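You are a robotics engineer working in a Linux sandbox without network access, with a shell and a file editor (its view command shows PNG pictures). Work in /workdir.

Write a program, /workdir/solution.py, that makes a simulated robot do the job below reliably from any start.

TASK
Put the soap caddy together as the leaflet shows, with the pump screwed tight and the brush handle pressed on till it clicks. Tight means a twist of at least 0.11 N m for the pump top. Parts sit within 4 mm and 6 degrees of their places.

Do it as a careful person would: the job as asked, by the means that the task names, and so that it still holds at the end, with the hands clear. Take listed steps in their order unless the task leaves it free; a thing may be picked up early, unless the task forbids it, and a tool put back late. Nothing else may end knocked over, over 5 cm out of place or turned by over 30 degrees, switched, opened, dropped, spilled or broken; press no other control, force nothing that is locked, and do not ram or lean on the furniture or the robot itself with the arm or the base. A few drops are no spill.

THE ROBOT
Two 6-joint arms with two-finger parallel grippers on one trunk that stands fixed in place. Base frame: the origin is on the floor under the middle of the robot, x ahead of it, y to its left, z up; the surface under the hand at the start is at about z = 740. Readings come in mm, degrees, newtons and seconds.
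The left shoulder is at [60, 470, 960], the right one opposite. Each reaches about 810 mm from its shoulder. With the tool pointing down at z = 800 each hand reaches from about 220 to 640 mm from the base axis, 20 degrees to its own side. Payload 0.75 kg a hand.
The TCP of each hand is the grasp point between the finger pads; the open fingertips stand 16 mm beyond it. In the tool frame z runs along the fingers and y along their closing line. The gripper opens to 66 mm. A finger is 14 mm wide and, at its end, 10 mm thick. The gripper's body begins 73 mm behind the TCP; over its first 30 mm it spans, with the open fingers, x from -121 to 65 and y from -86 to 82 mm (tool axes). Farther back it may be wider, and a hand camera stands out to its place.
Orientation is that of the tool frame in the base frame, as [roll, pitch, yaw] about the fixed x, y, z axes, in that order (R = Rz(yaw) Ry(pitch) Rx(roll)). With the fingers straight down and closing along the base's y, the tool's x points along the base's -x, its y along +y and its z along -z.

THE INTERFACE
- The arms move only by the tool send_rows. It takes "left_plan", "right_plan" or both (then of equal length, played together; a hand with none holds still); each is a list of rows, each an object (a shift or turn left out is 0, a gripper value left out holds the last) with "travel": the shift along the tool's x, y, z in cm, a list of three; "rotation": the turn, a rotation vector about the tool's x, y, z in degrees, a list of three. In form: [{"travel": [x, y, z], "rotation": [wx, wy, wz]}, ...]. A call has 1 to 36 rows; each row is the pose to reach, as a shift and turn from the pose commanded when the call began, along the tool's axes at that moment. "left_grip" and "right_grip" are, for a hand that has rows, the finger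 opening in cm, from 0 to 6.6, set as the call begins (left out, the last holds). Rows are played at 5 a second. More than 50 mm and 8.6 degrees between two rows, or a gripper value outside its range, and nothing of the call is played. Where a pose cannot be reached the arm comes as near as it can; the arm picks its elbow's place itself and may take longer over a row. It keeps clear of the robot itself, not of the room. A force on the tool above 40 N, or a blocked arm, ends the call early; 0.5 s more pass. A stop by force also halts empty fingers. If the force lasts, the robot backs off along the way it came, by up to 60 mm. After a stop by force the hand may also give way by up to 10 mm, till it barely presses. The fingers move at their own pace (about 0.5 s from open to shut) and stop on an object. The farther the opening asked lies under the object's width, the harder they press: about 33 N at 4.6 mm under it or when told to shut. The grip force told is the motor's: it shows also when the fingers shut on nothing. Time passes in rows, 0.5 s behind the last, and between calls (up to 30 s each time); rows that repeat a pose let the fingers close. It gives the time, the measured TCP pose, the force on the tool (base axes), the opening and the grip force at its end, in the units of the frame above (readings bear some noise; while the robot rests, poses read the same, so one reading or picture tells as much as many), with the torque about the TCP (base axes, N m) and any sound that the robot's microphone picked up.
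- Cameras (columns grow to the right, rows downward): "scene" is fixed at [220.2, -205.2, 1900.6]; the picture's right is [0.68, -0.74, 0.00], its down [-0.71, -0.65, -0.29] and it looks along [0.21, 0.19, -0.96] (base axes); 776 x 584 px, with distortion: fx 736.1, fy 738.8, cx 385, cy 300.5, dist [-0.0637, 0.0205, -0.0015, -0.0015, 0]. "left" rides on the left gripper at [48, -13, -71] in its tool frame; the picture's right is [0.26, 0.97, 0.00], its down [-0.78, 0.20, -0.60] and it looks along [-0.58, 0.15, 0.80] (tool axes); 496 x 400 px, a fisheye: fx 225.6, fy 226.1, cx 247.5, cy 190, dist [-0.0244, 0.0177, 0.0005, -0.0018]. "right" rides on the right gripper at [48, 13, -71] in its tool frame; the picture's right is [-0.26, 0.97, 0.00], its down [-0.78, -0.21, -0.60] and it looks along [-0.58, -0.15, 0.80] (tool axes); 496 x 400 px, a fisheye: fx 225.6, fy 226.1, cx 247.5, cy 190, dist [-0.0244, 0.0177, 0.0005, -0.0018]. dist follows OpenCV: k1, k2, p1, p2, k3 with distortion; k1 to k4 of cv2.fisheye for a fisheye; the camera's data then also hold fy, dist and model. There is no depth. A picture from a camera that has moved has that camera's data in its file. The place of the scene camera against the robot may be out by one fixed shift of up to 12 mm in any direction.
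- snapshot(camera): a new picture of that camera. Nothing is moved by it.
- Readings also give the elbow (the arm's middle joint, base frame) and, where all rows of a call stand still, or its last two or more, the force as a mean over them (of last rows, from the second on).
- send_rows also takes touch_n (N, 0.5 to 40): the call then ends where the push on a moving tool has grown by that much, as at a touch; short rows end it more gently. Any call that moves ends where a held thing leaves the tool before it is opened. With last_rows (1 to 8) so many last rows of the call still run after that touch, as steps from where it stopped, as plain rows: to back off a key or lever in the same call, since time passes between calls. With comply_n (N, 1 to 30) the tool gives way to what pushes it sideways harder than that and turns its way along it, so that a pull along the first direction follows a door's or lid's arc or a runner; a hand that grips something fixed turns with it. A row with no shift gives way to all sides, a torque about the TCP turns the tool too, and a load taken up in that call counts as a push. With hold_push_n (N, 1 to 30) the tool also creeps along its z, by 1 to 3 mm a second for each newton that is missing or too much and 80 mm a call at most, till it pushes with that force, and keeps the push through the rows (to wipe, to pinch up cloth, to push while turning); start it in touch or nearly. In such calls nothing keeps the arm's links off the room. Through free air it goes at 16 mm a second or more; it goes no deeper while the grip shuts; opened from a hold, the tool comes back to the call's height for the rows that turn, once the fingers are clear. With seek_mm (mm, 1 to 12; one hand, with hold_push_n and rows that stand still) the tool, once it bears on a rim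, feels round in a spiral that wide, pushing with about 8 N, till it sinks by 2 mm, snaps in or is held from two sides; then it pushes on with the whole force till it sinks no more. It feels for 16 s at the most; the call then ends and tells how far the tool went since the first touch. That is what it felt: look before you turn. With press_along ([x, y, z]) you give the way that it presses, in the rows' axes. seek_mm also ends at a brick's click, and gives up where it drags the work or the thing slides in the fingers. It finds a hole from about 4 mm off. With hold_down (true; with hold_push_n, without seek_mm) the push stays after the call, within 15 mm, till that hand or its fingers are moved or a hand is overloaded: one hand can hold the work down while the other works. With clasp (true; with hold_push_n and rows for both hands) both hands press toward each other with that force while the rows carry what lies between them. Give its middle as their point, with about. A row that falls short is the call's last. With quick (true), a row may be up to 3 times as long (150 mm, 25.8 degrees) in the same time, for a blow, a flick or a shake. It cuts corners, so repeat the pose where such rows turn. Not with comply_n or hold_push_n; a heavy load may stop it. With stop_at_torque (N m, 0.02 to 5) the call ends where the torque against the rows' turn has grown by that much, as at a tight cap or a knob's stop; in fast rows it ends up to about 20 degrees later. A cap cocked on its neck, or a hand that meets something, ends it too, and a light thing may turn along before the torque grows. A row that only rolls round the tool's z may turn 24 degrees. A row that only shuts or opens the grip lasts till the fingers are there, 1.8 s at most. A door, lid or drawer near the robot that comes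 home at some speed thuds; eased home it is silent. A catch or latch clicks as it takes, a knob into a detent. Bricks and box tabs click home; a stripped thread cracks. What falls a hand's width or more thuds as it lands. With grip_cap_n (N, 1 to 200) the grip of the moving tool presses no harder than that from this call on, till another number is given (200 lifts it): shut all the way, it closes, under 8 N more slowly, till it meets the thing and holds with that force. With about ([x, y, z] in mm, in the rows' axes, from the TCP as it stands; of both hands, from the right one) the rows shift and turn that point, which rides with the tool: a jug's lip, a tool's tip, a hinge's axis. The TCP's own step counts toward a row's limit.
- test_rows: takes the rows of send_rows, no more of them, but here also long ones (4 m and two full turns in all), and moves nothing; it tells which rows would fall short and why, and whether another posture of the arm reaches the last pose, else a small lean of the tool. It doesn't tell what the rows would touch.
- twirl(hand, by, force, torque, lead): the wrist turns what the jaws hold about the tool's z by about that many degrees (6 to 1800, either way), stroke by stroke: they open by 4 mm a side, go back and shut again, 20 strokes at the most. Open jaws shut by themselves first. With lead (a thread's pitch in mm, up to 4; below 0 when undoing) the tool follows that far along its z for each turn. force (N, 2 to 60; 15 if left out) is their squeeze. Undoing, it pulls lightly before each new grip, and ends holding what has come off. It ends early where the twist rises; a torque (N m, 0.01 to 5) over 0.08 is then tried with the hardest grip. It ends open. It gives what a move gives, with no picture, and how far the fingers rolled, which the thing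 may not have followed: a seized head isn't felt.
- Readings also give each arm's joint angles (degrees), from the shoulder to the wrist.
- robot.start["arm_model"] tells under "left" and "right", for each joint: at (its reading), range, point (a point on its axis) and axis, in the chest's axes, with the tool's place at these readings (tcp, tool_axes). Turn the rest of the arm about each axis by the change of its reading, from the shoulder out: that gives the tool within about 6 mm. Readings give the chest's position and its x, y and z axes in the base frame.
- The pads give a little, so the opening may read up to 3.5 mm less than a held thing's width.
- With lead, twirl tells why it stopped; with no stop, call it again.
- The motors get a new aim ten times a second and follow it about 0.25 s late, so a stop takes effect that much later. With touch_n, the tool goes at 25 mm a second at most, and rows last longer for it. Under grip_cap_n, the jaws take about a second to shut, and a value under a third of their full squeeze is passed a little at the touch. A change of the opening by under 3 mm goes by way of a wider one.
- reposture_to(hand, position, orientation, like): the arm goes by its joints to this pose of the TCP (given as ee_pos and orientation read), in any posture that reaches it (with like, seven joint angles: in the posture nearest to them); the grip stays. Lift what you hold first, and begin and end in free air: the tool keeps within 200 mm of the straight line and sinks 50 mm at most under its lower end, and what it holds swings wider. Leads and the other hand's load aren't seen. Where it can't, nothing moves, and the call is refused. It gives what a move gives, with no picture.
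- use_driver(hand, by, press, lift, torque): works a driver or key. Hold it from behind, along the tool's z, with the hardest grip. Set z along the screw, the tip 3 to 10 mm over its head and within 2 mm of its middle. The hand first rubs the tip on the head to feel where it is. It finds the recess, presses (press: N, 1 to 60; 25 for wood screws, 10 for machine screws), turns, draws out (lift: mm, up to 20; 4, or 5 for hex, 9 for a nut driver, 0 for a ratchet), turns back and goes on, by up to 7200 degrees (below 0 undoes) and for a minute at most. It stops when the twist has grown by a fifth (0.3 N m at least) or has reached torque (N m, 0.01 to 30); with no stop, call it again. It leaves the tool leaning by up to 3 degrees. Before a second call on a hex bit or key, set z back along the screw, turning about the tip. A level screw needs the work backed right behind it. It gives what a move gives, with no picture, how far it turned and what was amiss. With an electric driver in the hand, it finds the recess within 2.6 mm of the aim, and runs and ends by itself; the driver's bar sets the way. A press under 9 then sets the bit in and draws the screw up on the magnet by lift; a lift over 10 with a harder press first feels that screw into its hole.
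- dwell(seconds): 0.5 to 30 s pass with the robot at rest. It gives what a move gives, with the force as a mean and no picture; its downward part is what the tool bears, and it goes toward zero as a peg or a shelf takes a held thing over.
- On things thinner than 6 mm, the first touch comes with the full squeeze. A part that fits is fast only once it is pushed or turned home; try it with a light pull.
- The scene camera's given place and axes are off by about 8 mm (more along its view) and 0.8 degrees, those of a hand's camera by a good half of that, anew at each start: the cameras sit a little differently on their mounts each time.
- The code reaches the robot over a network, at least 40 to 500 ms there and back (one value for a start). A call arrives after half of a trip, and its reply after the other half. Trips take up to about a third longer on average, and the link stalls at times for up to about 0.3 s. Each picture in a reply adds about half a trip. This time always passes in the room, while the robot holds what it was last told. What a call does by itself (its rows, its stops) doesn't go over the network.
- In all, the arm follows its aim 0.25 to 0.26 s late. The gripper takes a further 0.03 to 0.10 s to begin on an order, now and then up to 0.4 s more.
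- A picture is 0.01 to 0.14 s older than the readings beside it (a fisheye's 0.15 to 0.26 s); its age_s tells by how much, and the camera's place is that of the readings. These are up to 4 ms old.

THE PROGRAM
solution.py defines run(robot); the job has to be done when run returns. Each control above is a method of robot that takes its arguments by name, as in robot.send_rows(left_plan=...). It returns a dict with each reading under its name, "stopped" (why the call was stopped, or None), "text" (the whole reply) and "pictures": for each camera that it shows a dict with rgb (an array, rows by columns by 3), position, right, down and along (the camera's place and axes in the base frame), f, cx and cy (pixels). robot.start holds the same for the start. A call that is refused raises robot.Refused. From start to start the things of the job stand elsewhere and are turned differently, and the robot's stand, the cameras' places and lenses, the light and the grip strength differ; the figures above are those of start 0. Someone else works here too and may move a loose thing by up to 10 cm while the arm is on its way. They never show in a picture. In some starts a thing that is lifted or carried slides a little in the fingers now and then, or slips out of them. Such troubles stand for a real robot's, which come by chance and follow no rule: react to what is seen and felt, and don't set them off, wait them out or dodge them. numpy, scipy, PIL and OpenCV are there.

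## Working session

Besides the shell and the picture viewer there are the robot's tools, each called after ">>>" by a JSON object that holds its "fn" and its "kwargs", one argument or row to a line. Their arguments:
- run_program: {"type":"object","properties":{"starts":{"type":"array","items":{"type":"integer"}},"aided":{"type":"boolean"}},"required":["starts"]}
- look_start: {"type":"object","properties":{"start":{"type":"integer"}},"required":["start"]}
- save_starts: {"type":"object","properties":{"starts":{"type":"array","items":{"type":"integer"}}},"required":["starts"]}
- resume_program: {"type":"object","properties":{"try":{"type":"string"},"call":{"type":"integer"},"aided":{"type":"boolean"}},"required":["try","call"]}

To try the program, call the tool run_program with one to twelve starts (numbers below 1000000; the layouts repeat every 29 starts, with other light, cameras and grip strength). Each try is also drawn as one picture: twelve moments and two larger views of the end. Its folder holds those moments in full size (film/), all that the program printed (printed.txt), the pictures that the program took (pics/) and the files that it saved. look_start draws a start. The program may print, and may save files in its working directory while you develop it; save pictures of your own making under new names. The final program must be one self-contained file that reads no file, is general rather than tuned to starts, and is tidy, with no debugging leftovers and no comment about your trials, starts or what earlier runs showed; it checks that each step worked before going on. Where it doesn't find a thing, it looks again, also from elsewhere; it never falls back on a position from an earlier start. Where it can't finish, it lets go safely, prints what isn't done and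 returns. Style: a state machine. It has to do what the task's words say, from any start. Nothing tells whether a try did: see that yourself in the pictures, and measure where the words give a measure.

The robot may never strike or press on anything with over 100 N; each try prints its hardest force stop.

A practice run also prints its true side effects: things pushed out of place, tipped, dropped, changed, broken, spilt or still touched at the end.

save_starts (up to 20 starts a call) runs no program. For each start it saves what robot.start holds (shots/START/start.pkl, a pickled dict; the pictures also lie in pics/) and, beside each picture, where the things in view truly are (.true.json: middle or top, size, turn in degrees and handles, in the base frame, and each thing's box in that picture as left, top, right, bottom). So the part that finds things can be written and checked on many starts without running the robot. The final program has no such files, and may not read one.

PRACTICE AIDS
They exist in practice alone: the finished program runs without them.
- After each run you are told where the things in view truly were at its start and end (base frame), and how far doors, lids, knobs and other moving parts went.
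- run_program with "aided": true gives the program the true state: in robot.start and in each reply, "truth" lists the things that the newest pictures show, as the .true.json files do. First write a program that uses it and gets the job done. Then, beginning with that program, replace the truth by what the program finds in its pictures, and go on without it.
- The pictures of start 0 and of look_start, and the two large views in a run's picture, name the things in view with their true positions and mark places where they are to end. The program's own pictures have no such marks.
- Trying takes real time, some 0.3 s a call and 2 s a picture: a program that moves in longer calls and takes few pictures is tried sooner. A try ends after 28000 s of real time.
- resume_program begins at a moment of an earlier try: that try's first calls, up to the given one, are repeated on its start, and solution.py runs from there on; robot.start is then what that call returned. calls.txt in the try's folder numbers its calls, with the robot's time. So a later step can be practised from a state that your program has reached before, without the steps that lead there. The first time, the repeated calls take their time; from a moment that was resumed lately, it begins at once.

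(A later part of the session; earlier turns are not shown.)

```bash
cd /workdir; sed -n 281,520p src/e_world.py
```

```text
                reach = np.clip(3 * wide, 4, 30)
            edges = self.edges(view, name, x, reach)
            if edges.count < 8:
                return 0.0, 0.0, self.x, self.P
            if turn == 0 and wide > 0.6:
                blur = np.clip(wide / 3, 0.8, 3.5)
                moves = self.random.multivariate_normal(np.zeros(6), 1.3 * cloud, int(np.clip(150 * wide, 100, 1200)), method="eigh")
                moves = np.r_[moves[np.argsort(-edges.worth(moves, blur))[:15]], np.zeros((1, 6))]
                blurs = np.geomspace(blur, 0.5, 7)
            trust = 1 / 12 if turn == 0 else 1 / (12 + edges.length.sum() / 20)
            moves, information = edges.settle(moves, mean, spread, blurs, trust)
            strain = np.einsum("ki,ij,kj->k", moves - mean, np.linalg.inv(spread), moves - mean)
            k = np.argmax(edges.worth(moves, 0.5) - strain / 2)
            x = self.x + self.P @ H.T @ np.linalg.solve(spread, moves[k] - mean)
        information = information[k]
        link = self.P @ H.T
        P = self.P - link @ np.linalg.solve(np.eye(6) + information @ spread, information) @ link.T
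        self.last = (edges, moves[k], strain[k])  # DEV
        return edges.share(moves[k]), edges.length.sum(), x, (P + P.T) / 2

    def find_fingers(self, view):
        """Learns how a hand's camera sits from the dark outline of the fingers. Gives whether they fitted."""
        hand, k = view.camera, self.block[view.camera, "mount"]
        points, along, _ = self.shape(hand).samples(np.zeros(3))
        back = inv(self.mount(hand))
        uv = project(view.cam, apply(back, points))
        normal = unit(project(view.cam, apply(back, points + 0.01 * along)) - uv)[:, ::-1] * [-1, 1]
        normal *= np.sign(points[:, 1:2])
        shifts = np.stack(np.meshgrid(*(np.arange(-n, n + 1.0) for n in (14, 11, 16))), -1).reshape(-1, 3)
        light = cv2.GaussianBlur(np.log(view.rgb.max(2) + 15) - view.like[..., ROBOT], (0, 0), 1)
        uv = project(view.cam, apply(back, points[::2] - shifts[:, None]))
        contrast = np.tanh(sampled(light, uv + 2 * normal[::2]) - sampled(light, uv - 2 * normal[::2])).mean(1)
        before = self.saved()
        self.x[k[:3]] += shifts[contrast.argmax()]
        self.P[k[:3]] = self.P[:, k[:3]] = 0
        self.loosen((hand, "mount"), [1.2, 1.2, 1.2, 0, 0, 0])
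        share, _, self.x, self.P = self.fit(view, hand)
        if share < 0.8:
            self.restore(before)
        return share >= 0.8

    def refine(self, view, name):
        """Fits a thing where it is expected, and takes the fit over if it is good. Gives the share of its edges that were met."""
        rates = self.edges(view, name, self.x, 1).rates
        if len(rates) < 8:
            return 0.0
        H = self.seen_from(view.camera, name, self.x)[1]
        guess, on_table = None, self.holder[name] is None
        if on_table and np.percentile(np.einsum("ni,ij,nj->n", rates, H @ self.P @ H.T, rates), 80) > 7**2:
            middle = apply(self.where(name), SHAPES[name].middle)
            score, guess = self.search(view, name, spun(self.where(name), middle, (-6, -3, 0, 3, 6)), 60)[0]
            if score < 0.25:
                return 0.0
        if on_table:
            height, lean = RESTS[name][2]
            self.loosen(name, [0.3, 0.3, height / 20, lean / 10, lean / 10, 0.2])
        share, length, x, P = self.fit(view, name, guess)
        self.note = f"{name} {share:.2f}/{self.last[2]:.0f}" if length else ""  # DEV
        if share >= GOOD_FIT and length > 40:
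            self.x, self.P = x, P
        return share * (length > 40)

    def shows(self, view, name):
        """Whether enough of a part should be in a picture to tell if it is there."""
        return self.edges(view, name, self.x, 1).telling.sum() > (60 if view.camera == "scene" else 130)

    def look(self, view, first=()):
        """Refines all parts that show well in a picture, the largest first. Gives how well each of them fitted."""
        size = {n: self.edges(view, n, self.x, 1).length.sum() for n in self.known() if n != "leaflet"}
        order = sorted((n for n in size if size[n] > 150 or n in first), key=lambda n: (n not in first, -size[n]))
        self.notes = []  # DEV
        shares = {}
        for name in order:
            self.note = name + " -"  # DEV
            shares[name] = self.refine(view, name)
            self.notes.append(self.note)  # DEV
        view.eye = self.eye(view.camera)
        return shares

    def credible(self, views, name):
        """Whether a loose part rests on something, and where a hand's camera has it in sight."""
        M = self.where(name)
        lowest = apply(M, SHAPES[name].corners)[:, 2].min() - TABLE
        rests = -8 < lowest < 6 or lowest > 0 and clearance([(SHAPES[name], M)], self.parts([name] + self.riders(name)), 6) < 6
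        return rests and sum(self.edges(view, name, self.x, 1).telling.sum() for view in views if view.camera in HANDS) > 60

    def agreement(self, views, name):
        """The share of a part's edges that the pictures bear out, all in all."""
        shares, lengths = np.array([self.fit(view, name)[:2] for view in views]).T
        return shares @ lengths**0.5 / (np.sum(lengths**0.5) + 0.5)

    # -- searching

    def search(self, view, name, poses, radius, cell=2.0):
        """The poses, each moved over the table to where the colours of the part and its riders suit best."""
        group = [name] + self.riders(name)
        shapes = [(SHAPES[n], inv(self.where(name)) @ self.where(n)) for n in group]
        return view.search(self.eye(view.camera), shapes, self.scenery(view.camera, group), poses, radius, cell)

    def find(self, view, name, spots, radius, least=FAIR_FIT):
        """Searches for a part that rests on the table near one of the spots, and keeps it if it is found."""
        rests, yaws, (height, lean) = RESTS[name]
        before, sigma = self.saved(), [25, 25, height, lean, lean, 10]
        self.put(name, I4, None, sigma)
        rough = [self.search(view, name, [resting(name, r, xy, a) for a in yaws], radius, 3.0)[0] for xy in spots for r in rests]
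        rough = [M for score, M in sorted(rough, key=lambda f: -f[0])[:4] if score > 0.15]
        trials = []
        for M, flip in itertools.product(rough, (0, 180) if name in ("dish", "stand") else (0,)):
            middle = apply(M, SHAPES[name].middle)
            score, M = self.search(view, name, spun(M, middle, flip + np.arange(-9, 10, 3) if len(yaws) > 1 else [0]), 14)[0]
            if score > 0.2 and not any(norm(between(M, t[2])) < 5 for t in trials):
                self.put(name, M, None, sigma)
                share, length, x, P = self.fit(view, name, M)
                trials.append((score + share * (length > 30), share, M, x, P))
        self.trials = sorted([t[:2] for t in trials])[::-1]  # DEV
        best = max(trials, key=lambda t: t[0], default=None)
        if best is None or best[0] < 1.08 or best[1] < least:
            self.restore(before)
            return False
        self.base[name], self.x, self.P = best[2:]
        self.loosen(name, [2, 2, height / 2, lean / 1.5, lean / 1.5, 2])
        return True

    def sighted(self, view, name, spots):
        """The pose in which a part seems to rest on the table, in a list that is empty if it doesn't show."""
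        before = self.saved()
        poses = [self.where(name)] if self.find(view, name, spots, 95) else []
        self.restore(before)
        return poses

    def strayed(self, views, name):
        """The likeliest poses of a part that has slid between the fingers, or of the pump that has turned on its bottle."""
        M, holder = self.where(name), self.holder[name]
        plane, angles, reach = M, range(0, 360, 5), 4
        if holder in HANDS:
            plane, angles, reach = self.where(holder) @ PADS @ pose(R=rot_x(90)), both_ways(42, 3), 36
        poses = [plane @ pose(R=rot_z(a)) @ inv(plane) @ M for a in angles]
        shifts = np.array([plane[:3, :2] @ xy for xy in itertools.product(both_ways(reach, 2), repeat=2) if np.hypot(*xy) < reach + 1])
        scores = sum(view.outline_match(SHAPES[name], poses, shifts, self.parts([name] + self.riders(name))) for view in views)
        best = zip(*np.unravel_index(np.argsort(-scores, axis=None)[:300], scores.shape))
        return distinct(name, (shifted(poses[i], shifts[j]) for i, j in best), 4)

    def aim_nozzle(self, views):
        """Turns the pump about its axis if the pictures show its nozzle better there; its round body says nothing about that."""
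        M = self.where("pump")
        others, poses = self.parts(["pump"]) + [(PUMP_BODY, M)], [M @ pose(R=rot_z(a)) for a in range(0, 360, 3)]
        best = poses[sum(view.outline_match(NOZZLE, poses, np.zeros((1, 3)), others) for view in views).argmax()]

        def share(view, N):
            back = inv(view.eye)
            edges = Edges(view, NOZZLE, back @ N, [(shape, back @ T) for shape, T in others + view.arms + [(NOZZLE, N)]], 3)
            return edges.share(np.zeros(6)) if edges.count > 8 else 0.5

        now, then = (np.mean([share(view, N) for view in views]) for N in (M, best))
        print("   nozzle", round(between(M, best)[5]), round(now, 2), round(then, 2))  # DEV
        if abs(between(M, best)[5]) > 5 and then > max(now + 0.15, GOOD_FIT):
            self.put("pump", best, "bottle", [0.5, 0.5, 0.7, 0.7, 0.7, 3])
            for view in views:
                self.refine(view, "pump")

    def hunt(self, views, name, low, high, cell):
        """The likeliest poses of a lost part, in any attitude, within a box: where the pictures agree on its colours."""
        skin, others = SHAPES[name].skin, self.parts([name] + self.riders(name))
        materials, kind = np.unique(skin[:, 3].astype(int), return_inverse=True)
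        grid = np.stack(np.meshgrid(*(np.arange(a, b, cell) for a, b in zip(low, high)), indexing="ij"), -1)
        votes, seen = zip(*(view.evidence(grid.reshape(-1, 3), materials, others) for view in views))
        field = ((sum(votes) - 0.2) / (sum(seen)[:, None] + 0.5)).astype(np.float32).reshape(*grid.shape[:3], -1)
        field = np.pad(field, [(1, 1)] * 3 + [(0, 0)], constant_values=-1)
        soft = gaussian_filter(np.maximum(field, 0), [4 / cell] * 3 + [0], mode="constant") + 0.1 * field

        def score(field, middles, turns):
            cells = (middles[:, None] + (skin[:, :3] - SHAPES[name].middle) @ turns.transpose(0, 2, 1) - low) / cell + 1.5
            return field[(*np.moveaxis(np.clip(cells.astype(int), 0, np.array(field.shape[:3]) - 1), -1, 0), kind)].mean(1)

        count, random = 3000, self.random
        level = np.array([1, 1, 1] if name in PLACED else [0, 0, 1])
        weight = np.maximum(soft[1:-1, 1:-1, 1:-1].max(3).ravel(), 0).astype(float) ** 2 + 1e-12
        angles = random.uniform(0, 360, (count, 3))
        angles[::2, :2] = np.round(angles[::2, :2] / 90) * 90
        turns = Rotation.from_euler("xyz", angles * level, degrees=True).as_matrix()
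        on_skin = skin[random.integers(len(skin), size=count), :3] - SHAPES[name].middle
        middles = grid.reshape(-1, 3)[random.choice(len(weight), count, p=weight / weight.sum())] - np.einsum("nij,nj->ni", turns, on_skin)
        for step, size in enumerate(np.geomspace(14, 1.0, 9)):
            stage = soft if step < 6 else field
            scores = score(stage, middles, turns)
            keep = np.argsort(-scores)[:max(60, count >> step)]
            middles, turns, scores = middles[keep], turns[keep], scores[keep]
            for _ in range(5 + 5 * step):
                shift, turn = random.normal(0, size, (2, len(keep), 3)) * random.uniform(0, 1, (2, len(keep), 1))
                turned = Rotation.from_rotvec(turn * level * 1.3 / SHAPES[name].radius).as_matrix() @ turns
                tried = score(stage, middles + shift, turned)
                better = tried > scores
                middles[better], turns[better], scores[better] = (middles + shift)[better], turned[better], tried[better]
        return distinct(name, [upright(name, pose(middles[k], turns[k]) @ pose(-SHAPES[name].middle)) for k in np.argsort(-scores)], 5)

    def adopt(self, views, name, poses, holder, sigma, least):
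        """Fits a part in the pictures from each of the poses, and keeps the best if that share of its edges is met."""
        before = self.saved()
        best = least, before
        self.trials = []  # DEV
        for M in poses:
            self.restore(before)
            self.put(name, M, holder, sigma)
            for view in views:
                share, _, x, P = self.fit(view, name)
                if share > 0.45:
                    self.x, self.P = x, P
            share = self.agreement(views, name) * (holder is not None or self.credible(views, name))
            self.trials.append(round(float(share), 2))  # DEV
            if share > best[0]:
                best = share, self.saved()
        self.restore(best[1])
        print("   adopt", name, self.trials, name in self.base and between(poses[0], self.where(name)))  # DEV
        return best[1] is not before

    def search_around(self, views, name, M, least):
        """Searches for a part in any attitude around a pose. Gives whether it was found."""
        middle, reach = apply(M, SHAPES[name].middle)[:2], SHAPES[name].radius + 70
        poses = self.hunt(views, name, np.r_[middle - reach, TABLE], np.r_[middle + reach, TABLE + 175], 4)
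        return self.adopt(views, name, [M] + poses, None, [4, 4, 4, 6, 6, 6], least)

    def regain(self, views, name):
        """Searches around for a part that doesn't fit where it was. Gives whether it was found."""
        M, holder, root = self.where(name), self.holder[name], self.root(name)
        if holder in (*HANDS, "bottle"):
            sigma, now = [2, 1.5, 2, 4, 4, 4], self.agreement(views, name)
            found = self.adopt(views[::-1], name, [M], holder, sigma, max(now + 0.05, 0.85)) \
                or self.adopt(views, name, [M] + self.strayed(views, name), holder, sigma, max(now + 0.08, GOOD_FIT)) or now > FAIR_FIT
            if found or holder in HANDS:
                return found
        if holder is None and any(self.find(view, name, [apply(M, SHAPES[name].middle)[:2]], 130, 0.75) for view in views):
            return True
        if holder and root in self.known() and all(self.refine(view, root) < GOOD_FIT for view in views) and self.regain(views, root):
            M = self.where(name)
        return self.adopt(views, name, [M], holder, [3] * 6, 0.75) or len(views) > 1 and self.search_around(views, name, M, SURE_FIT) \
            or self.adopt(views, name, [M], holder, [3] * 6, FAIR_FIT)
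```

```bash
cd /workdir; sed -n 1,280p src/f_plan.py
```

```text
from e_world import *
# ---------------------------------------------------------------- grips and places

FINGERTIP = np.array([0.0, 0.0, 16.5])
WIDE = 66.0
X, Y = I3[0], I3[1]


class Grip(NamedTuple):
    tool: np.ndarray  # the tool's pose in the part's frame
    width: float
    opening: float  # with which the fingers come and go
    cost: float


def pinches(point, closing, toward, width, depth, leans, cost=0.0, berth=12.0):
    """Grips on a point, depth behind the fingertips: from the given direction, leaning about the closing line."""
    grips = []
    for lean in leans:
        z = from_vector(closing * lean) @ toward
        R = np.column_stack([np.cross(closing, z), closing, z])
        grips.append(Grip(pose(point - R @ (FINGERTIP - depth * UP), R), width, min(WIDE, width + berth), cost))
    return grips


def round_grips(height, width, depth, leans, cost=0.0, berth=12.0):
    """Grips from all sides on something that is round about the part's z."""
    return [g for a in range(0, 360, 15) for g in pinches(height * UP, rot_z(a) @ Y, -UP, width, depth, leans, cost, berth)]


def plate_grips(point, closing, toward, width, cost):
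    """Grips across a plate, with the fingertips level with its back, on which the point lies."""
    return [g for u in SIDES for lean in both_ways(48, 8)
            for g in pinches(point - toward * (1.2 + 0.06 * abs(lean)), u * closing, toward, width, 0, [lean], cost)]


STEEP = both_ways(60, 10)
SIDEWAYS, ASKEW = ([u * a for u in SIDES for a in leans] for leans in (range(75, 181, 15), range(45, 136, 15)))
GRIPS = {
    "grid": [g for x in (0, -8, 8, -14, 14, -35, 35, -60, 60, -85, 85) for g in plate_grips(x * X, Y, -UP, 57.8, abs(x) / 30)]
            + [g for u, v, x in itertools.product(SIDES, SIDES, (-60, -20, 20, 60))
               for g in pinches(np.array([x, 18 * v, 4]), u * UP, -v * Y, 8, 6, both_ways(45, 15), 1 + abs(x) / 30)],
    "frame": [g for u in SIDES for x in (0, -25, 25, -55, 55, -80, 80) for skew, z, depth in ((0, 42, 12), (-9, 50, 6), (9, 50, 6))
              for g in pinches(np.array([x, 0, z]), u * rot_x(skew) @ Y, rot_x(skew) @ -UP, 57.8, depth, both_ways(56, 8),
                               (x / 40) ** 2 + abs(skew) / 4)]
             + [g for u, v, x in itertools.product(SIDES, SIDES, (0, -40, 40, -75, 75))
                for g in pinches(np.array([x, 27 * v, 30]), u * UP, -v * Y, 60, 12, both_ways(45, 15), 1 + (x / 50) ** 2)],
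    "partition 1": [g for u in SIDES for y in (0, -14, 14) for z, cost in ((52, 0), (62, 0.7), (70, 2))
                    for g in pinches(np.array([0, y, z]), u * X, -UP, 5, 8, both_ways(70, 10), cost + abs(y) / 20, 14)]
                   + [g for u, v, z in itertools.product(SIDES, SIDES, (15, 37, 59))
                      for g in pinches(np.array([0, 17 * v, z]), u * X, -v * Y, 5, 8, both_ways(45, 15), 1, 14)]
                   + [g for v in SIDES for z in (10, 22, 37, 52, 66) for g in plate_grips(np.array([2.5 * v, 0, z]), Y, v * X, 51, 1 + abs(z - 37) / 30)],
    "bottle": round_grips(73, 48.6, 8, STEEP) + round_grips(103, 21.6, 6, STEEP, 1.0, 16) + round_grips(40, 48.6, 10, SIDEWAYS, 0.5),
    "head": round_grips(36.5, 9.2, 5, both_ways(25, 5), 0.0, 10) + round_grips(25.5, 47.7, 6, [*both_ways(60, 15), *SIDEWAYS], 1.0),
    "handle": round_grips(42, 39.6, 12, STEEP) + round_grips(43, 39.6, 7, [*STEEP, *SIDEWAYS], 0.7) + round_grips(9, 27, 7, SIDEWAYS, 1.0),
    "pump": round_grips(66, 29.5, 10, both_ways(140, 10)) + round_grips(38, 5, 5, ASKEW, 1.5) + round_grips(14, 5, 5, ASKEW, 3.0),
    "rail": [g for x in (0, -22, 22, -44, 44) for a in range(0, 360, 10) for skew in (0, -20, 20, -35, 35)
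             for g in pinches(np.array([x, 0, RAIL_BAR]), rot_x(a) @ Y, rot_x(a) @ -UP, 18, 7, [skew], abs(x) / 40 + abs(skew) / 30)],
}
GRIPS["partition 2"] = GRIPS["partition 1"]


class Place(NamedTuple):
    holder: object  # the part that takes it, or None for a pose in the base frame
    seat: np.ndarray  # its pose there
    gates: tuple = ()  # the heights over the seat at which it meets its guides
    turns: tuple = (0,)  # the turns about its own z that make no difference
    play: float = 0.0  # how far it can shift in its guides
    push: float = 5.0  # the newtons that take it home
    drop: float = 4.0  # from how high it falls home when let go

    @property
    def entry(self):
        return max(self.gates, default=0)

    def turned(self, angle):
        return self._replace(seat=self.seat @ pose(R=rot_z(angle)))


ROUND, TWO_WAYS = tuple(range(0, 360, 15)), (0, 180)
PLACES = {"grid": Place("dish", pose((0, CELL_Y, DISH_FLOOR)), (17,), TWO_WAYS, 1.3, drop=10),
          "frame": Place("dish", pose((0, CELL_Y, DISH_FLOOR + 8)), (9,), TWO_WAYS, 1.3),
          "partition 1": Place("frame", pose((-SLOT_X, 0, 0)), (60,), TWO_WAYS, 0.8),
          "partition 2": Place("frame", pose((SLOT_X, 0, 0)), (60,), TWO_WAYS, 0.8),
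          "bottle": Place("frame", pose((-CELL_X, 0, 0)), (74,), ROUND, 2.6),
          "pump": Place("bottle", pose((0, 0, 47.5)), (62.5, 5.5), ROUND, 0.8),
          "head": Place("frame", pose((CELL_X, 0, 0)), (60,), ROUND, 3.0),
          "handle": Place("head", pose((0, 0, 32.1)), (10,), ROUND, 0.3, 25),
          "rail": Place("dish", pose((0, SOCKET_Y, DISH_FLOOR)), (26,), TWO_WAYS, 0.8, 12)}


# ---------------------------------------------------------------- planning

def block(low, high, berth):
    s = Shape(berth)
    s.box(GROUND, low, high, 0)
    s.points = s.done().corners
    return s, I4


FURNITURE = [block((150, -900, 600), (1200, 900, TABLE), 0), block((-300, -700, 600), (178, 700, 835), 10)]
SIDE_BENCH, BENCH_BERTHS = block((150, 0, 600), (1200, 600, TABLE), 0)[0], (90, 25)
WORKSPACE = np.array([220.0, -430, TABLE]), np.array([780.0, 430, TABLE + 150])
STANDOFF, RISE, HOVER = 55.0, 35.0, 14.0


def other(hand):
    return HANDS[hand == "left"]


def strain(q):
    """How ill a posture suits fine work: stretched out, near a joint's end or with a straight wrist. Infinite if it is none."""
    if q is None or (q < JOINT_MIN).any() or (q > JOINT_MAX).any():
        return np.inf
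    ends = np.maximum(0, 1 - np.minimum(q - JOINT_MIN, JOINT_MAX - q) / [10, 10, 25, 10, 10, 15])
    return 3 * ends @ ends + 4 * max(0, 1 - abs(q[4]) / 25) ** 2 + (q[3] / 90) ** 2 + 0.3 * (q[5] / 160) ** 2


def sunk(name, grip):
    """How far a part reaches in between the fingers, near enough to be touched by them."""
    x, y, z = (apply(inv(grip.tool), SHAPES[name].points) - FINGERTIP).T
    return -z[(np.abs(x) < 9 - 0.3 * z) & (np.abs(y) > grip.width / 2 - 8) & (np.abs(y) < grip.opening / 2 + 12)].min(initial=-5)


def backed(M, distance):
    return M @ pose(-distance * UP)


class Planner:
    """Chooses ways and viewpoints that the arms reach and that keep clear of everything."""

    def __init__(self, world):
        self.world = world
        self.area = np.array([[250.0, -330], [600, 330]])
        self.bench_berth = BENCH_BERTHS[0]
        self.home = {hand: self.parking(hand) for hand in HANDS}

    def parking(self, hand):
        """The posture at the table's side in which an arm hides least of it from the scene camera."""
        eye, ahead = self.world.eye("scene")[:3, 3], inverse(hand, pose((300, SHOULDER[hand][1], 980), DOWN))
        rays = unit(np.stack(np.meshgrid(*np.linspace(*WORKSPACE, 16).T), -1).reshape(-1, 3) - eye)

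        def cost(q):
            return np.isfinite(cast_all(arm_things(hand, q, WIDE), eye, rays)[0]).mean() + abs(q[0]) / 1000

        return min((ahead + [turn * np.sign(SHOULDER[hand][1]), 0, 0, 0, 0, 0] for turn in range(0, 81, 20)), key=cost)

    def loose(self, without=()):
        """The parts that no hand holds."""
        return self.world.parts([*without, *(n for hand in HANDS for n in self.world.riders(hand))])

    def obstacles(self, without=()):
        """Those parts, the furniture, the benches to both sides, and all room where an unseen leaflet might stand."""
        benches = [(SIDE_BENCH, pose((0, y, self.bench_berth))) for y in (max(self.area[1, 1], 330) + 60, min(self.area[0, 1], -330) - 660)]
        wall = [(SHAPES["leaflet"], pose((self.area[1, 0] + 15, y, TABLE), rot_z(-90))) for y in (-210, 210)]
        return self.loose(without) + FURNITURE + benches + ([] if "leaflet" in self.world.base else wall)

    def load(self, hand):
        """The parts in a hand, with their poses in the tool's frame."""
        back = inv(self.world.where(hand))
        return [(SHAPES[n], back @ self.world.where(n)) for n in self.world.riders(hand)]

    def moving(self, hand, q, opening=None):
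        things = arm_things(hand, q, self.world.opening[hand] if opening is None else opening)
        return things[:3] + [(shape, things[0][1] @ M) for shape, M in self.load(hand)]

    def goal(self, place):
        """The pose of a place; if its holder isn't in its own place yet, the pose that it will have."""
        holder = place.holder
        if holder in PLACES and self.world.holder[holder] != PLACES[holder].holder:
            return self.goal(PLACES[holder]) @ place.seat
        return (I4 if holder is None else self.world.where(holder)) @ place.seat

    def miss(self, name):
        """How a part lies against its place, turned as near as may be: its shift where it enters its guide, and its turn."""
        place = PLACES[name]
        D = pose(-place.entry * UP) @ inv(self.goal(place)) @ self.world.where(name) @ pose(place.entry * UP)
        yaw = heading(D[:3, 0])
        return between(I4, D @ pose(R=rot_z(-yaw if place.turns == ROUND else wrapped(yaw, 180) - yaw)))

    def off_centre(self, name):
        """The shift that would set the bottle or the brush head in the middle of its cell over the dish."""
        middle = self.goal(PLACES["frame"]) @ PLACES[name].seat
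        return (middle - self.world.where(name))[:3, 3] * [1, 1, 0]

    def seated(self, name):
        """Whether a part is down in its guides; beside them or on top of them it would be farther off."""
        place, miss, corners = PLACES[name], self.miss(name), SHAPES[name].corners
        tipped = (corners @ from_vector(miss[3:])[2] - corners[:, 2]).max()
        return norm(miss[:2]) < place.play + 4.5 and -14 < miss[2] < place.drop - max(0, tipped - 2.5) and norm(miss[3:]) < 7

    def settle(self, name):
        """Enters a seated part as resting in its place."""
        world, place, miss = self.world, PLACES[name], self.miss(name)
        M = world.where(name) if place.turns == ROUND else self.goal(place) @ nudge(miss)
        world.put(name, M, place.holder, [1, 1, 1, 1, 1, 3 if place.turns == ROUND else 0.6])
        seat = place.seat @ pose(R=rot_z(heading((inv(self.goal(place)) @ M)[:3, 0]) * (place.turns == ROUND)))
        lean = 0.3 if name in ("grid", "frame", "bottle", "head") else 2
        world.expect(name, seat, [place.play + 0.5, place.play + 0.5, 20 if name == "pump" else 0.3, lean, lean, 20])

    def rise(self, name):
        """How far a part has to go straight up to be clear of the others."""
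        M, others = self.world.where(name), self.loose([name] + self.world.riders(name))
        return next((h for h in np.arange(RISE, 120, 10) if clearance([(SHAPES[name], shifted(M, h * UP))], others, 6) >= 6), RISE)

    # -- ways

    def raised(self, hand, q, height):
        """A posture with the tool that much higher, drawn in if it has to be."""
        M = shifted(forward(hand, q), height * UP)
        inward = unit((SHOULDER[hand] - backed(M, HAND)[:3, 3]) * [1, 1, 0])
        for pull in range(0, 200, 10):
            lifted = inverse(hand, shifted(M, pull * inward), q)
            if lifted is not None and lifted[2] > min(q[2], 30) and (lifted[3:] > JOINT_MIN[3:]).all() and (lifted[3:] < JOINT_MAX[3:]).all():
                return lifted
        return q

    def route(self, hand, end, opening=None):
        """Postures that lead an arm to the posture end, well clear of things; None if there are none."""
        start = self.world.joints(hand)
        fixed = self.obstacles() + self.moving(other(hand), self.world.joints(other(hand))) + self.world.arm(other(hand))[3:]
        load, opening = self.load(hand), self.world.opening[hand] if opening is None else opening

        def gap(q, limit):
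            things = arm_things(hand, q, opening)
            return clearance(things[:3] + [(shape, things[0][1] @ M) for shape, M in load], fixed, limit)

        def length(a, b):
            return np.abs(b - a) @ [9, 9, 7, 3, 4, 2.5]

        ends = [(start, gap(start, 20)), (end, gap(end, 20))]
        if ends[1][1] < 0:
            return None

        @functools.lru_cache(maxsize=None)
        def free(a, b, margin):
            a, b, done = np.array(a), np.array(b), 0.0
            while done < length(a, b):
                q = a + (b - a) * done / length(a, b)
                need = min(margin, *(g - 1.5 + 0.05 * length(q, e) for e, g in ends))
                room = gap(q, need + 45) - need
                if room < 0:
                    return False
                done += max(room, 10)
            return True

        heights = (70, 120, 180) if self.world.lost else (0, 30, 70, 120, 180)
        outs, ins = ([self.raised(hand, q, h) for h in heights] for q in (start, end))
        ways = [[start, a, b, end] for a in outs for b in ins]
        ways += [[start, a, c, b, end] for a in outs for b in ins for c in (self.raised(hand, (a + b) / 2, 90), self.home[hand])]
        ways.sort(key=lambda way: sum(length(a, b) + 40 * (length(a, b) > 1) for a, b in zip(way, way[1:])))
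        for margin, way in itertools.product((20, 8), ways):
            if all(free(tuple(a), tuple(b), margin) for a, b in zip(way, way[1:])):
                return [b for a, b in zip(way, way[1:]) if length(a, b) > 1] or [end]
        return None

    # -- viewpoints

    def viewpoint(self, hand, subjects, point, keep_off=(), shun=()):
        """The posture from which a hand's camera tells most about how the subjects (shapes with poses) lie at a point.

        keep_off are things to come, which it leaves room for and looks past; shun are postures not to take again.
        """
        world = self.world
        fixed = self.obstacles()
        sight = unit(np.array([-0.36, 0, 0.93]))
        options = []
        for azimuth, slope, distance, roll in itertools.product(range(0, 360, 30), (20, 35, 55), (160, 210, 270, 340), range(0, 360, 90)):
            R = rot_z(azimuth) @ rot_y(90 + slope) @ rot_z(roll) @ aligning(sight, UP)
            M = pose(point - R @ (distance * sight + world.mount(hand)[:3, 3]), R)
            q = inverse(hand, M)
            if strain(q) < 4 and all(np.abs(q - s).max() > 25 for s in shun):
                options.append((q, M))
        hiding = self.loose() + list(keep_off[:3]) + list(subjects)
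        scored = []
        for q, M in options:
            eye = M @ world.mount(hand)
            doubt = sum(np.linalg.inv(self.information(eye, hiding + [(finger_shape(WIDE), M)], *s, point)) for s in subjects)
            weights = np.array([1, 1, 0.5, 1, 1, 1])
            scored.append((np.log(np.diag(doubt) @ weights) + 0.15 * strain(q) + 0.002 * np.abs(q - world.joints(hand)).max(), q))
```

```bash
cd /workdir; sed -n 281,530p src/f_plan.py
```

```text
        for _, q in sorted(scored, key=lambda s: s[0]):
            things = arm_things(hand, q, WIDE)[:3]
            if clearance(things, fixed, 15) >= 15 and clearance(things, keep_off, 10) >= 10:
                return q
        return None

    @staticmethod
    def information(eye, things, shape, M, point):
        """What the edges of a shape that are in sight tell about its shift at a point and its turn."""
        points, stretches, _ = shape.samples(apply(inv(M), eye[:3, 3]))
        step = len(points) // 60 + 1
        points, stretches = apply(M, points[::step]), stretches[::step] @ M[:3, :3].T * step
        far, rays = norm(points - eye[:3, 3]), unit(points - eye[:3, 3])
        local = rays @ eye[:3, :3]
        seen = (local[:, 2] > 0.55) & (np.abs(local[:, 1]) < 0.7) & (cast_all(things, eye[:3, 3], rays)[0] > far - 1.5)
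        across = np.cross(stretches, rays)[seen]
        rates = np.c_[unit(across), np.radians(np.cross(points[seen] - point, unit(across)))]
        return (rates.T * norm(across) * (150 / far[seen]) ** 3) @ rates / 10 + np.eye(6) / 4


class Leg(NamedTuple):
    """A move of a part in one grip. With a grip of no width the part is dragged."""

    cost: float
    hand: str
    grip: Grip
    place: Place
    then: object = None  # the leg of the other hand, which takes the part over in the air


class Moves:
    """Finds the cheapest way to bring a part to its place: in one grip, from hand to hand, or by a spot on the table."""

    def __init__(self, planner, name, failed):
        """failed are legs that led to trouble; grips like theirs cost more."""
        world = planner.world
        self.planner, self.world, self.name, self.shape, self.failed = planner, world, name, SHAPES[name], failed
        self.others, self.obstacles = (things([name] + world.riders(name)) for things in (planner.loose, planner.obstacles))
        self.source, self.memo = Place(None, world.where(name), (planner.rise(name) - HOVER,)), {}
        self.ends = [Place(None, planner.goal(PLACES[name].turned(a)), PLACES[name].gates, (a,)) for a in PLACES[name].turns]
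        self.holder = world.holder[name] if world.holder[name] in HANDS else None
        self.all = self.legs(GRIPS[name])
        self.first = self.all
        if self.holder:
            width = world.opening[self.holder]
            grip = Grip(inv(self.source.seat) @ world.where(self.holder), width, min(WIDE, width + 12), 0)
            self.first = [Leg(0, self.holder, grip, self.source)]

    def legs(self, grips):
        return [Leg(g.cost + self.shyness(hand, g), hand, g, self.source) for hand in HANDS for g in grips]

    def shyness(self, hand, grip):
        return 1.5 * sum(leg.hand == hand and np.abs((leg.grip.tool - grip.tool) * [50, 50, 50, 1]).max() < 15 for leg in self.failed)

    # -- costs

    def remembered(self, function, leg, place):
        if place is self.source and self.holder:
            return 0.0
        M, lift = place.seat @ leg.grip.tool, max(RISE, place.entry + HOVER)
        key = function.__name__, leg.hand, lift, leg.grip.width, (np.round(M[:3] * [50, 50, 50, 1]) + 0.0).tobytes()
        if key not in self.memo:
            self.memo[key] = function(leg, M, lift, place)
        return self.memo[key]

    def reach(self, leg, place):
        """The cost of the postures that grip the part at a place, come and go there, and rise from there."""
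        def reach(leg, M, lift, _):
            cost = 0.5 * (1 + M[2, 2]) + strain(inverse(leg.hand, M)) if M[2, 2] < 0.2 else np.inf
            if cost < np.inf and strain(inverse(leg.hand, backed(M, STANDOFF))) < np.inf:
                return cost + 0.3 * strain(inverse(leg.hand, shifted(M, (lift + 6) * UP)))
            return np.inf

        return self.remembered(reach, leg, place)

    def room(self, leg, place):
        """The cost of how near those postures come to things."""
        def room(leg, M, lift, place):
            least, grip = 10, leg.grip
            for N, lifted in [(backed(M, d), False) for d in (0, 15, STANDOFF)] + [(shifted(M, f * lift * UP), True) for f in (0, 0.5, 1)]:
                q = inverse(leg.hand, N)
                if q is None:
                    return np.inf
                things = arm_things(leg.hand, q, grip.width if lifted else grip.opening)[:3]
                things[0] = things[0][0], shifted(N, 3 * UP)  # the fingertips may touch what the part stands on
                least = clearance(things, self.obstacles, least)
                if not lifted and not (leg.hand == self.holder and leg.grip is self.first[0].grip):
                    least = clearance([(finger_shape(grip.opening), N), things[1]], [(self.shape, place.seat)], least - 2) + 2
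                if least < 1:
                    return np.inf
            return 4 / least - 0.4

        return self.remembered(room, leg, place)

    def ranked(self, legs, *also):
        """The legs that can be done, the cheapest first, with the costs at their places and at those other places."""
        heap = [(leg.cost + sum(self.reach(leg, p) for p in (*also, leg.place)), i, False) for i, leg in enumerate(legs)]
        heapq.heapify(heap)
        while heap and heap[0][0] < np.inf:
            cost, i, whole = heapq.heappop(heap)
            if whole:
                yield legs[i]._replace(cost=cost)
                continue
            for place in (*also, legs[i].place):
                cost += self.room(legs[i], place) if cost < np.inf else 0
            heapq.heappush(heap, (cost, i, True))

    def cheapest(self, legs, count):
        """For each hand the cheapest so many of the legs that differ in their grips."""
        found = {}
        for hand in HANDS:
            goal = len(found) + count
            for leg in self.ranked([leg for leg in legs if leg.hand == hand]):
                found.setdefault((hand, id(leg.grip)), leg)
                if len(found) == goal:
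                    break
        return list(found.values())

    def to_ends(self, legs):
        return [leg._replace(place=end) for leg in legs for end in self.ends]

    def true_end(self, leg):
        return leg._replace(place=PLACES[self.name].turned(*leg.place.turns))

    # -- ways

    def direct(self):
        legs = [leg for leg in self.first if self.reach(leg, self.source) < np.inf]
        if self.holder:
            legs = [leg._replace(cost=2 * self.shyness(leg.hand, leg.grip)) for leg in legs]
        leg = next(self.ranked(self.to_ends(legs), self.source), None)
        return leg and self.true_end(leg)

    def handover(self):
        """The first leg of a way from hand to hand, at the cost of both."""
        takes = self.cheapest(self.first, 120)
        gives = self.cheapest(self.to_ends([leg for leg in self.all if leg.grip.tool[2, 2] < 0.2 and leg.hand != self.holder]), 120)
        if not takes or not gives:
            return None
        A, B = (np.array([leg.grip.tool for leg in legs]) for legs in (takes, gives))
        apart = (A[:, :3, 2] @ B[:, :3, 2].T < 0.45) & (norm((A @ [0, 0, 8, 1])[:, None] - B @ [0, 0, 8, 1]) > 17)
        pairs = sorted((takes[i].cost + gives[j].cost, i, j) for i, j in zip(*np.nonzero(apart)) if takes[i].hand != gives[j].hand)
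        fitting = []
        for cost, i, j in pairs[:1500]:
            a, b = ([(shape, backed(leg.grip.tool, d)) for d in (0, 25) for shape in (finger_shape(leg.grip.opening), BODY[leg.hand])]
                    for leg in (takes[i], gives[j]))
            gap = clearance(a[:2], b[:2], 15)
            gap = min(clearance(a[:2], b[2:], gap), clearance(a[2:], b[:2], gap)) if gap > 5 else gap
            if gap > 5:
                fitting.append((cost + 15 / gap - 1, takes[i], gives[j]))
            if len(fitting) == 25:
                break
        meetings = [(cost + extra + self.reach(a, spot) + self.reach(b, spot), a, b, spot)
                    for cost, a, b in sorted(fitting, key=lambda f: f[0])[:10] for extra, spot in self.meeting_spots(a, b)]
        best = None
        for cost, a, b, spot in sorted(meetings, key=lambda m: m[0])[:300]:
            if cost < (best.cost if best else np.inf) and clearance([(self.shape, spot.seat)], self.obstacles, 25) >= 25:
                cost += 3 * (self.room(a, spot) + self.room(b, spot))
                if cost < (best.cost if best else np.inf):
                    best = Leg(cost, a.hand, a.grip, spot, self.true_end(b))
        return best

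    def meeting_spots(self, a, b):
        """Places low over the table where two grips come from their arms' own sides, each with the cost of its height."""
        left, right = (leg.grip.tool[:3, 2] for leg in sorted((a, b), key=lambda leg: leg.hand))
        across, ahead = unit(right - left), unit(right + left + 1e-3)
        ahead = unit(ahead - across * (ahead @ across))
        random, low, high = self.world.random, *self.planner.area
        for _ in range(100):
            R = from_vector(random.normal(0, 18, 3)) @ rot_y(random.uniform(110, 190)) @ np.array([np.cross(across, ahead), across, ahead])
            middle = random.uniform((low[0] + 70, -120, TABLE + 50), (low[0] + 260, 120, TABLE + 220))
            yield (middle[2] - TABLE - 50) / 120, Place(None, pose(middle - R @ self.shape.middle, R))

    def by_table(self, takes, rest, seats):
        """The cheapest of the takes with a seat on the table as its end, at the cost of both legs."""
        gives = self.cheapest(self.to_ends(self.from_above(self.all, rest)), 25)
        ways = []
        for seat in itertools.islice(seats, 300 if takes and gives else 0):
            spot = Place(None, seat)
            ways.append((sum(min(leg.cost + self.reach(leg, spot) for leg in legs) for legs in (takes, gives)), spot))
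        best = None
        for cost, spot in sorted(ways, key=lambda w: w[0])[:25]:
            if cost < (best.cost if best else np.inf):
                first, second = (next(self.ranked([leg._replace(place=spot) for leg in legs]), None) for legs in (takes, gives))
                if first and second and (not best or first.cost + second.cost < best.cost):
                    best = first._replace(cost=first.cost + second.cost)
        return best

    @staticmethod
    def from_above(legs, rest):
        """The legs whose grips suit a part that lies on the table in that way."""
        return [leg for leg in legs if (rest @ leg.grip.tool)[2, 2] < -0.4
                and apply(rest @ leg.grip.tool, finger_shape(leg.grip.opening).corners)[:, 2].min() > -2]

    def within(self, seat, gap):
        corners = apply(seat, self.shape.corners)[:, :2]
        return (corners > self.planner.area[0]).all() and (corners < self.planner.area[1]).all() \
            and clearance([(self.shape, seat)], self.others, gap) >= gap

    def free_seats(self, rest):
        random = self.world.random
        seats = (resting(self.name, rest, random.uniform(*self.planner.area), random.uniform(0, 360)) for _ in range(4000))
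        return (seat for seat in seats if self.within(seat, 25))

    def detour(self):
        """A leg that sets the part down on a free spot."""
        legs = [self.by_table(self.cheapest(self.from_above(self.first, rest), 25), rest, self.free_seats(rest)) for rest in RESTS[self.name][0]]
        return min(filter(None, legs), key=lambda leg: leg.cost, default=None)

    def aside(self):
        """A leg that just sets the held part down in easy reach: as it rests best or, failing that, as it hangs."""
        hanging, hand = pose(R=self.source.seat[:3, :3]), self.holder
        for rest in (*RESTS[self.name][0], shifted(hanging, -apply(hanging, self.shape.corners)[:, 2].min() * UP)):
            legs = [leg._replace(place=Place(None, seat), cost=norm(seat[:3, 3] - SHOULDER[hand]) / 50)
                    for leg in self.from_above(self.first, rest) for seat in itertools.islice(self.free_seats(rest), 100)]
            for leg in self.ranked(legs):
                return leg
        return None

    def drag(self):
        """A leg that slides a flat part over the table, with the fingertips on top of it."""
        M, random = self.source.seat, self.world.random
        corners, middle = apply(M, self.shape.corners), apply(M, self.shape.middle)
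        if self.holder or corners[:, 2].max() > TABLE + 11:
            return None
        top = corners[np.argsort(corners[:, 2])[-4:]]
        points = [top.mean(0) + f * (corner - top.mean(0)) for corner in top for f in (0.2, 0.5, 0.7)]
        grips = [g._replace(tool=inv(M) @ g.tool) for point, a, lean in itertools.product(points, range(0, 360, 20), (-60, -45, -30, 30, 45, 60))
                 for g in pinches(point + 7.3 * abs(np.sin(np.radians(lean))) * UP, rot_z(a) @ Y, -UP, 0, 0, [lean], 0, 4)]

        def seats():
            for shift, turn in zip(random.uniform(-120, 120, (1500, 2)), random.uniform(-50, 50, 1500)):
                way = [shifted(*spun(M, middle, [f * turn]), [*(f * shift), 0]) for f in (1, 0.7, 0.4, 0.15)]
                if all(self.within(N, gap) for N, gap in zip(way, (15, 10, 6, 2))):
                    yield way[0]

        return self.by_table(self.cheapest(self.legs(grips), 25), shifted(M, -np.r_[M[:2, 3], TABLE]), seats())

    def best(self, toll):
        """The first leg of the cheapest way, or None; a second leg costs toll more."""
        best = self.direct()
        for way, extra in ((self.detour, toll), (self.handover, toll), (self.drag, toll + 4)):
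            if not best or best.cost > extra + 1.5:
                leg = way()
                if leg and (not best or leg.cost + extra < best.cost):
                    best = leg._replace(cost=leg.cost + extra)
        return best
```

```bash
cd /workdir; cat src/g_arm.py
```

```text
from f_plan import *
# ---------------------------------------------------------------- moving and looking

STIFFNESS = np.array([3.5, 3.8, 3.8, 3.2, 3.8, 0.19])  # of the joints, N m a degree
RUN_UP = np.array([0.5, 0.6, 0.7, 0.7, 0.7, 0.7])
EMPTY, FIRM = 1.5, 5.0  # fingers that hold something are wider apart and press harder than this


class Trouble(Exception):
    """Something didn't go as planned."""


def tool_read(reading, hand):
    R = Rotation.from_euler("xyz", reading[f"{hand}_orientation"], degrees=True).as_matrix()
    return pose(reading[f"{hand}_ee_pos"] + SHOULDER[hand] - SHOULDER_READ[hand], R)


def joints_read(reading, hand):
    """An arm's joint angles; the tool's pose tells them more finely than their own reading."""
    q = np.array(reading[f"{hand}_joint angles"])[[0, 1, 3, 4, 5, 6]] * JOINT_SIGN[hand]
    fine = inverse(hand, tool_read(reading, hand), q)
    return fine if fine is not None and np.abs(fine - q).max() < 0.3 else q


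def dead_band(hand, q):
    """The middle and the half width of the range in which each joint rests off its command."""
    elbow, wrist, M = arm_links(hand, q)
    out, fore = rot_z(q[0])[:, 0], rot_z(q[0]) @ rot_y(q[1] + q[2]) @ rot_z(q[3])
    upper, lower, tool = (elbow - SHOULDER[hand]) @ out / 300, (wrist - elbow) @ out / 300, M[:3, 2] @ out
    load, weight = 0.6 * upper + 0.4 * lower + 0.1 * tool, np.cross(UP, M[:3, 2])
    middle = np.array([0, 1.55 * load, 0.38 * (lower + 0.25 * tool), 0.6 * weight @ fore[:, 2], 0.23 * weight @ fore[:, 1], 0])
    return middle, np.array([0.17, 0.1 + 0.9 * abs(load), 0.37, 0.2, 0.2, 0.16])


class Friction:
    """Learns by how much an arm's dead bands are shifted and widened, from where its joints come to rest."""

    def __init__(self, hand):
        self.hand = hand
        self.x, self.P = np.r_[np.zeros(6), np.ones(6)], np.diag([0.3] * 6 + [0.2] * 6) ** 2

    def band(self, q):
        middle, half = dead_band(self.hand, q)
        return middle + self.x[:6], half * self.x[6:]

    def drift(self, sigma):
        self.P[:6, :6] += np.diag(sigma * np.array([0.6, 1, 1, 1, 1, 1])) ** 2

    def learn(self, q, command, way):
        """Takes in a posture that the joints slid into, each in its way (0 for one that didn't)."""
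        middle, half = self.band(q)
        slid = way != 0
        H = np.c_[np.eye(6), -np.diag(way * dead_band(self.hand, q)[1])][slid]
        scatter = np.linalg.pinv(jacobian(self.hand, q, forward(self.hand, q)[:3, 3]), 0.01) * ([0.35] * 3 + [0.12] * 3)
        spread = H @ self.P @ H.T + (scatter @ scatter.T + 0.06**2 * np.eye(6))[np.ix_(slid, slid)]
        miss = (q - command - middle + way * half)[slid]
        if slid.any() and np.minimum(np.abs(miss), np.abs(miss + self.x[:6][slid])).max() < 1.5:
            gain = self.P @ H.T @ np.linalg.inv(spread)
            self.x, self.P = self.x + gain @ miss, self.P - gain @ H @ self.P


def eased(points, hand, pace):
    """Rows along a path of joint angles: at most pace mm a row, starting and ending gently."""
    points = np.vstack([np.linspace(a, b, 2 + int(np.abs(b - a).max() / 3)) for a, b in zip(points, points[1:])])
    poses = [forward(hand, q) for q in points]
    steps = [between(a, b) for a, b in zip(poses, poses[1:])]
    length = np.r_[0, np.cumsum([max(norm(d[:3]), 4.2 * norm(d[3:]), 3.5 * np.abs(b - a).max(), 1e-6)
                                 for d, a, b in zip(steps, points, points[1:])])]
    marks = [0.0]
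    while marks[-1] < length[-1] - 0.01:
        left = length[-1] - marks[-1]
        marks.append(marks[-1] + min(pace, 6 + marks[-1], 1.0 + 0.5 * left, left))
    return np.column_stack([np.interp(marks[1:] or marks, length, c) for c in points.T])


class Rig:
    """Moves the arms to true poses, leading each joint by its friction, and feeds what is read and seen to the estimate."""

    def __init__(self, robot):
        self.robot, self.world = robot, World(robot.start["pictures"]["scene"])
        self.planner = Planner(self.world)
        self.friction = {hand: Friction(hand) for hand in HANDS}
        self.clicks = 0
        self.take(robot.start)
        self.command = {hand: self.world.q[hand] - dead_band(hand, self.world.q[hand])[0] for hand in HANDS}

    def take(self, reading):
        self.reading = reading
        self.clicks += any(sound in str(reading.get("heard")) for sound in ("snap", "click"))
        for hand in HANDS:
            self.world.read(hand, joints_read(reading, hand), reading[f"{hand}_gripper_width"])

    def send(self, hand, commands, **options):
        """Plays rows of commanded joint angles."""
        rows = []
        for a, b in zip([self.command[hand], *commands], commands):
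            d = between(forward(hand, a), forward(hand, b))
            rows += list(np.linspace(a, b, 2 + int(max(norm(d[:3]) / 48, norm(d[3:]) / 8.3)))[1:])
        for first in range(0, len(rows), 36):
            back = inv(forward(hand, self.command[hand]))
            steps = [back @ forward(hand, q) for q in rows[first:first + 36]]
            plan = [{"travel": (D[:3, 3] / 10).tolist(), "rotation": to_vector(D[:3, :3]).tolist()} for D in steps]
            try:
                self.take(self.robot.send_rows(**{f"{hand}_plan": plan}, **options))
            except self.robot.Refused as refusal:
                raise Trouble(f"the {hand} arm's move was refused: {refusal}") from refusal
            stopped, short = self.reading["stopped"], "out of reach" in self.reading["text"]
            self.command[hand] = rows[first:first + 36][-1]
            if stopped or short or np.abs(self.world.q[hand] - self.command[hand]).max() > 8:
                self.command[hand] = self.world.q[hand] - (0 if stopped else self.friction[hand].band(self.world.q[hand])[0])
                self.friction[hand].drift(0.5)
                raise Trouble(f"the {hand} arm " + (f"stopped: {stopped}" if stopped else "fell short"))
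            if self.world.held(hand) and not self.gripping(hand):
                raise Trouble(f"the {self.world.held(hand)} has left the fingers")

    def play(self, hand, postures, touching=False, pushes=0.0, at_point=FINGERTIP, **options):
        """Goes through postures (true joint angles), one a row. A joint that has hardly to move is left to stick.

        pushes are the newtons with which a point of the tool is to bear down in each row.
        """
        friction, start = self.friction[hand], self.world.q[hand]
        at, way, run, commands = start.copy(), np.zeros(6), np.zeros(6), []
        for true, push in zip(postures, np.broadcast_to(pushes, len(postures))):
            q = true - self.world.joint_error(hand)
            step = q - at
            onward = step * way > 0
            going = onward | (np.abs(step) > 0.12)
            run[going] = (onward * run + np.abs(step))[going]
            way[going], at[going] = np.sign(step)[going], q[going]
            middle, half = friction.band(q)
            torque = -push * np.degrees(jacobian(hand, true, apply(forward(hand, true), at_point))[2]) / 1000
            commands.append(at - middle + way * half + torque / STIFFNESS)
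        self.send(hand, commands, **options)
        friction.drift(np.clip(0.01 * np.abs(at - start).max(), 0.02, 0.25))
        self.note = self.world.q[hand] - at, way * (run > 0.4)  # DEV
        if not touching:
            friction.learn(self.world.q[hand], commands[-1], way * (run > 0.4))

    def posture(self, hand, M):
        q = inverse(hand, M, self.world.joints(hand))
        if q is None or (q < JOINT_MIN - [5, 5, 10, 5, 5, 5]).any() or (q > JOINT_MAX + 5).any():
            raise Trouble(f"the {hand} arm doesn't reach")
        return q

    def line(self, hand, M, pace=12, **options):
        """Moves the tool straight to a pose."""
        start = self.world.where(hand)
        d = between(start, M)
        way = [self.posture(hand, start @ nudge(f * d)) for f in np.linspace(0, 1, 2 + int(norm(d[:3]) / 12))]
        self.play(hand, eased(way, hand, pace), **options)

    def press(self, hand, M, force, point):
        """Takes the tool to a pose where it is in touch, and lets a point of it (in its frame) bear down with a force."""
        postures = eased([self.world.joints(hand), self.posture(hand, M)], hand, 4)
        pushes = np.r_[np.zeros(len(postures)), np.linspace(0, force, 2 + int(force / 4))[1:], force, force]
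        self.play(hand, postures[np.minimum(np.arange(len(pushes)), len(postures) - 1)], True, pushes, point)

    def arrive(self, hand, M, point, along, within, tries=3):
        """Brings the tool to a pose from which it will go along a direction, till a point (in its frame) is within so many mm.

        A joint at rest jumps when it breaks free, so all of them take a short run-up, as much along that direction as may be.
        """
        q = self.posture(hand, M)
        J = jacobian(hand, q, apply(M, point))
        sideways = I3 - np.outer(along, along)
        ahead = np.linalg.pinv(J, 0.01) @ np.r_[6 * along, 0, 0, 0]
        runs = [np.where(np.abs(ahead) > 0.2, np.sign(ahead), signs) * np.maximum(np.abs(ahead), RUN_UP)
                for signs in itertools.product(SIDES, repeat=6)]
        run = min(runs, key=lambda r: norm(sideways @ J[:3] @ r) - 0.5 * along @ J[:3] @ r)
        for _ in range(tries):
            now = self.world.where(hand)
            miss = apply(now, point) - apply(M, point)
            if norm(sideways @ miss) < within and abs(miss @ along) < 1 + within and norm(between(now, M)[3:]) < 0.3 + 0.2 * within:
                return
            start = eased([self.world.joints(hand), q - run], hand, 10)
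            self.play(hand, np.r_[start[:max(1, len(start) - 3)], [q - f * run for f in (1, 1, 0.6, 0.3, 0.13, 0.04, 0)]])
            print("    arrive", apply(self.world.where(hand), point) - apply(M, point), self.note[0] * 10)  # DEV
        if norm(apply(self.world.where(hand), point) - apply(M, point)) > 6:
            self.friction[hand] = Friction(hand)
            raise Trouble(f"the {hand} arm is held up")

    def travel(self, hand, q, opening=None):
        """Takes an arm to a posture by a clear way; the other arm makes room if it has to and can."""
        if q is None:
            raise Trouble(f"the {hand} arm doesn't reach")
        way = self.planner.route(hand, q, opening)
        if way is None and not self.world.held(other(hand)) and not self.parked(other(hand)):
            for arm in (other(hand), hand, other(hand)):
                home = None if self.parked(other(hand)) else self.planner.route(arm, self.planner.home[arm])
                if home:
                    self.play(arm, eased([self.world.joints(arm), *home], arm, 30))
            way = self.planner.route(hand, q, opening)
        if way is None:
            raise Trouble(f"the {hand} arm has no clear way")
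        self.play(hand, eased([self.world.joints(hand), *way], hand, 30), **({} if opening is None else {f"{hand}_grip": opening / 10}))

    def gripping(self, hand):
        return self.world.opening[hand] > EMPTY and self.reading[f"{hand}_grip_force"] > FIRM

    def parked(self, hand):
        return np.abs(self.world.joints(hand) - self.planner.home[hand]).max() < 5

    def park(self, *hands):
        for hand in hands:
            if not self.parked(hand) and not self.world.held(hand):
                self.travel(hand, self.planner.home[hand])

    def withdraw(self, hand, opening, distance=STANDOFF):
        """Opens the fingers and draws them straight back, as far as the arm goes."""
        self.relax(hand)
        self.fingers(hand, opening)
        ends = (backed(self.world.where(hand), f * distance) for f in (1, 0.75, 0.5, 0.25, 0))
        self.line(hand, next((M for M in ends if strain(inverse(hand, M)) < np.inf), self.world.where(hand)), 8)

    def relax(self, hand):
        """Lets an arm stop pushing."""
        self.play(hand, np.array([self.world.joints(hand)]), touching=True)

    def fingers(self, hand, opening, **options):
        self.send(hand, [self.command[hand]], **{f"{hand}_grip": float(min(opening, WIDE)) / 10}, **options)
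        return self.world.opening[hand]

    def views(self, *cameras):
        pictures = [self.robot.snapshot(camera=camera)["pictures"][camera] for camera in cameras]
        return [self.world.view(camera, cam) for camera, cam in zip(cameras, pictures)]

    def observe(self, views, *names):
        """Refines the estimate with pictures and gives the parts that were seen.

        A named part that should show but doesn't fit is searched for; if that fails, it is lost.
        """
        world = self.world
        looks = [world.look(view, names) for view in views]
        seen = {name for look in looks for name in look if look[name] >= GOOD_FIT}
        for name in names:
            shares = [look.get(name, 0) for look, view in zip(looks, views) if world.shows(view, name)]
            if shares and (min(shares) < SURE_FIT if world.holder[name] in (*HANDS, "bottle") else name not in seen):
                if not world.regain(views, name):
                    world.lost.append(name)
                    raise Trouble(f"the {name} isn't where it should be")
                seen.add(name)
        if "pump" in names and world.holder["pump"] == "bottle":
            world.aim_nozzle(views)
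        return seen

    def look(self, cameras, *names):
        return self.observe(self.views(*cameras), *names)

    def look_around(self, name, M, shun):
        """Pictures of a part at a pose by the free hands, from postures unlike those in shun, to which they are added."""
        middle, cameras, keep_off = apply(M, SHAPES[name].middle), [], [(SHAPES[name], M)]
        for hand in sorted(HANDS, key=lambda hand: norm(SHOULDER[hand] - middle)):
            q = None if self.world.held(hand) else self.planner.viewpoint(hand, keep_off[-1:], middle, keep_off, shun)
            if q is not None and (not cameras or self.planner.route(hand, q, WIDE)):
                self.travel(hand, q, WIDE)
                cameras.append(hand)
                shun.append(q)
            if hand in cameras or self.world.held(hand):
                keep_off = self.planner.moving(hand, self.world.joints(hand)) + keep_off
        return self.views(*cameras)
```

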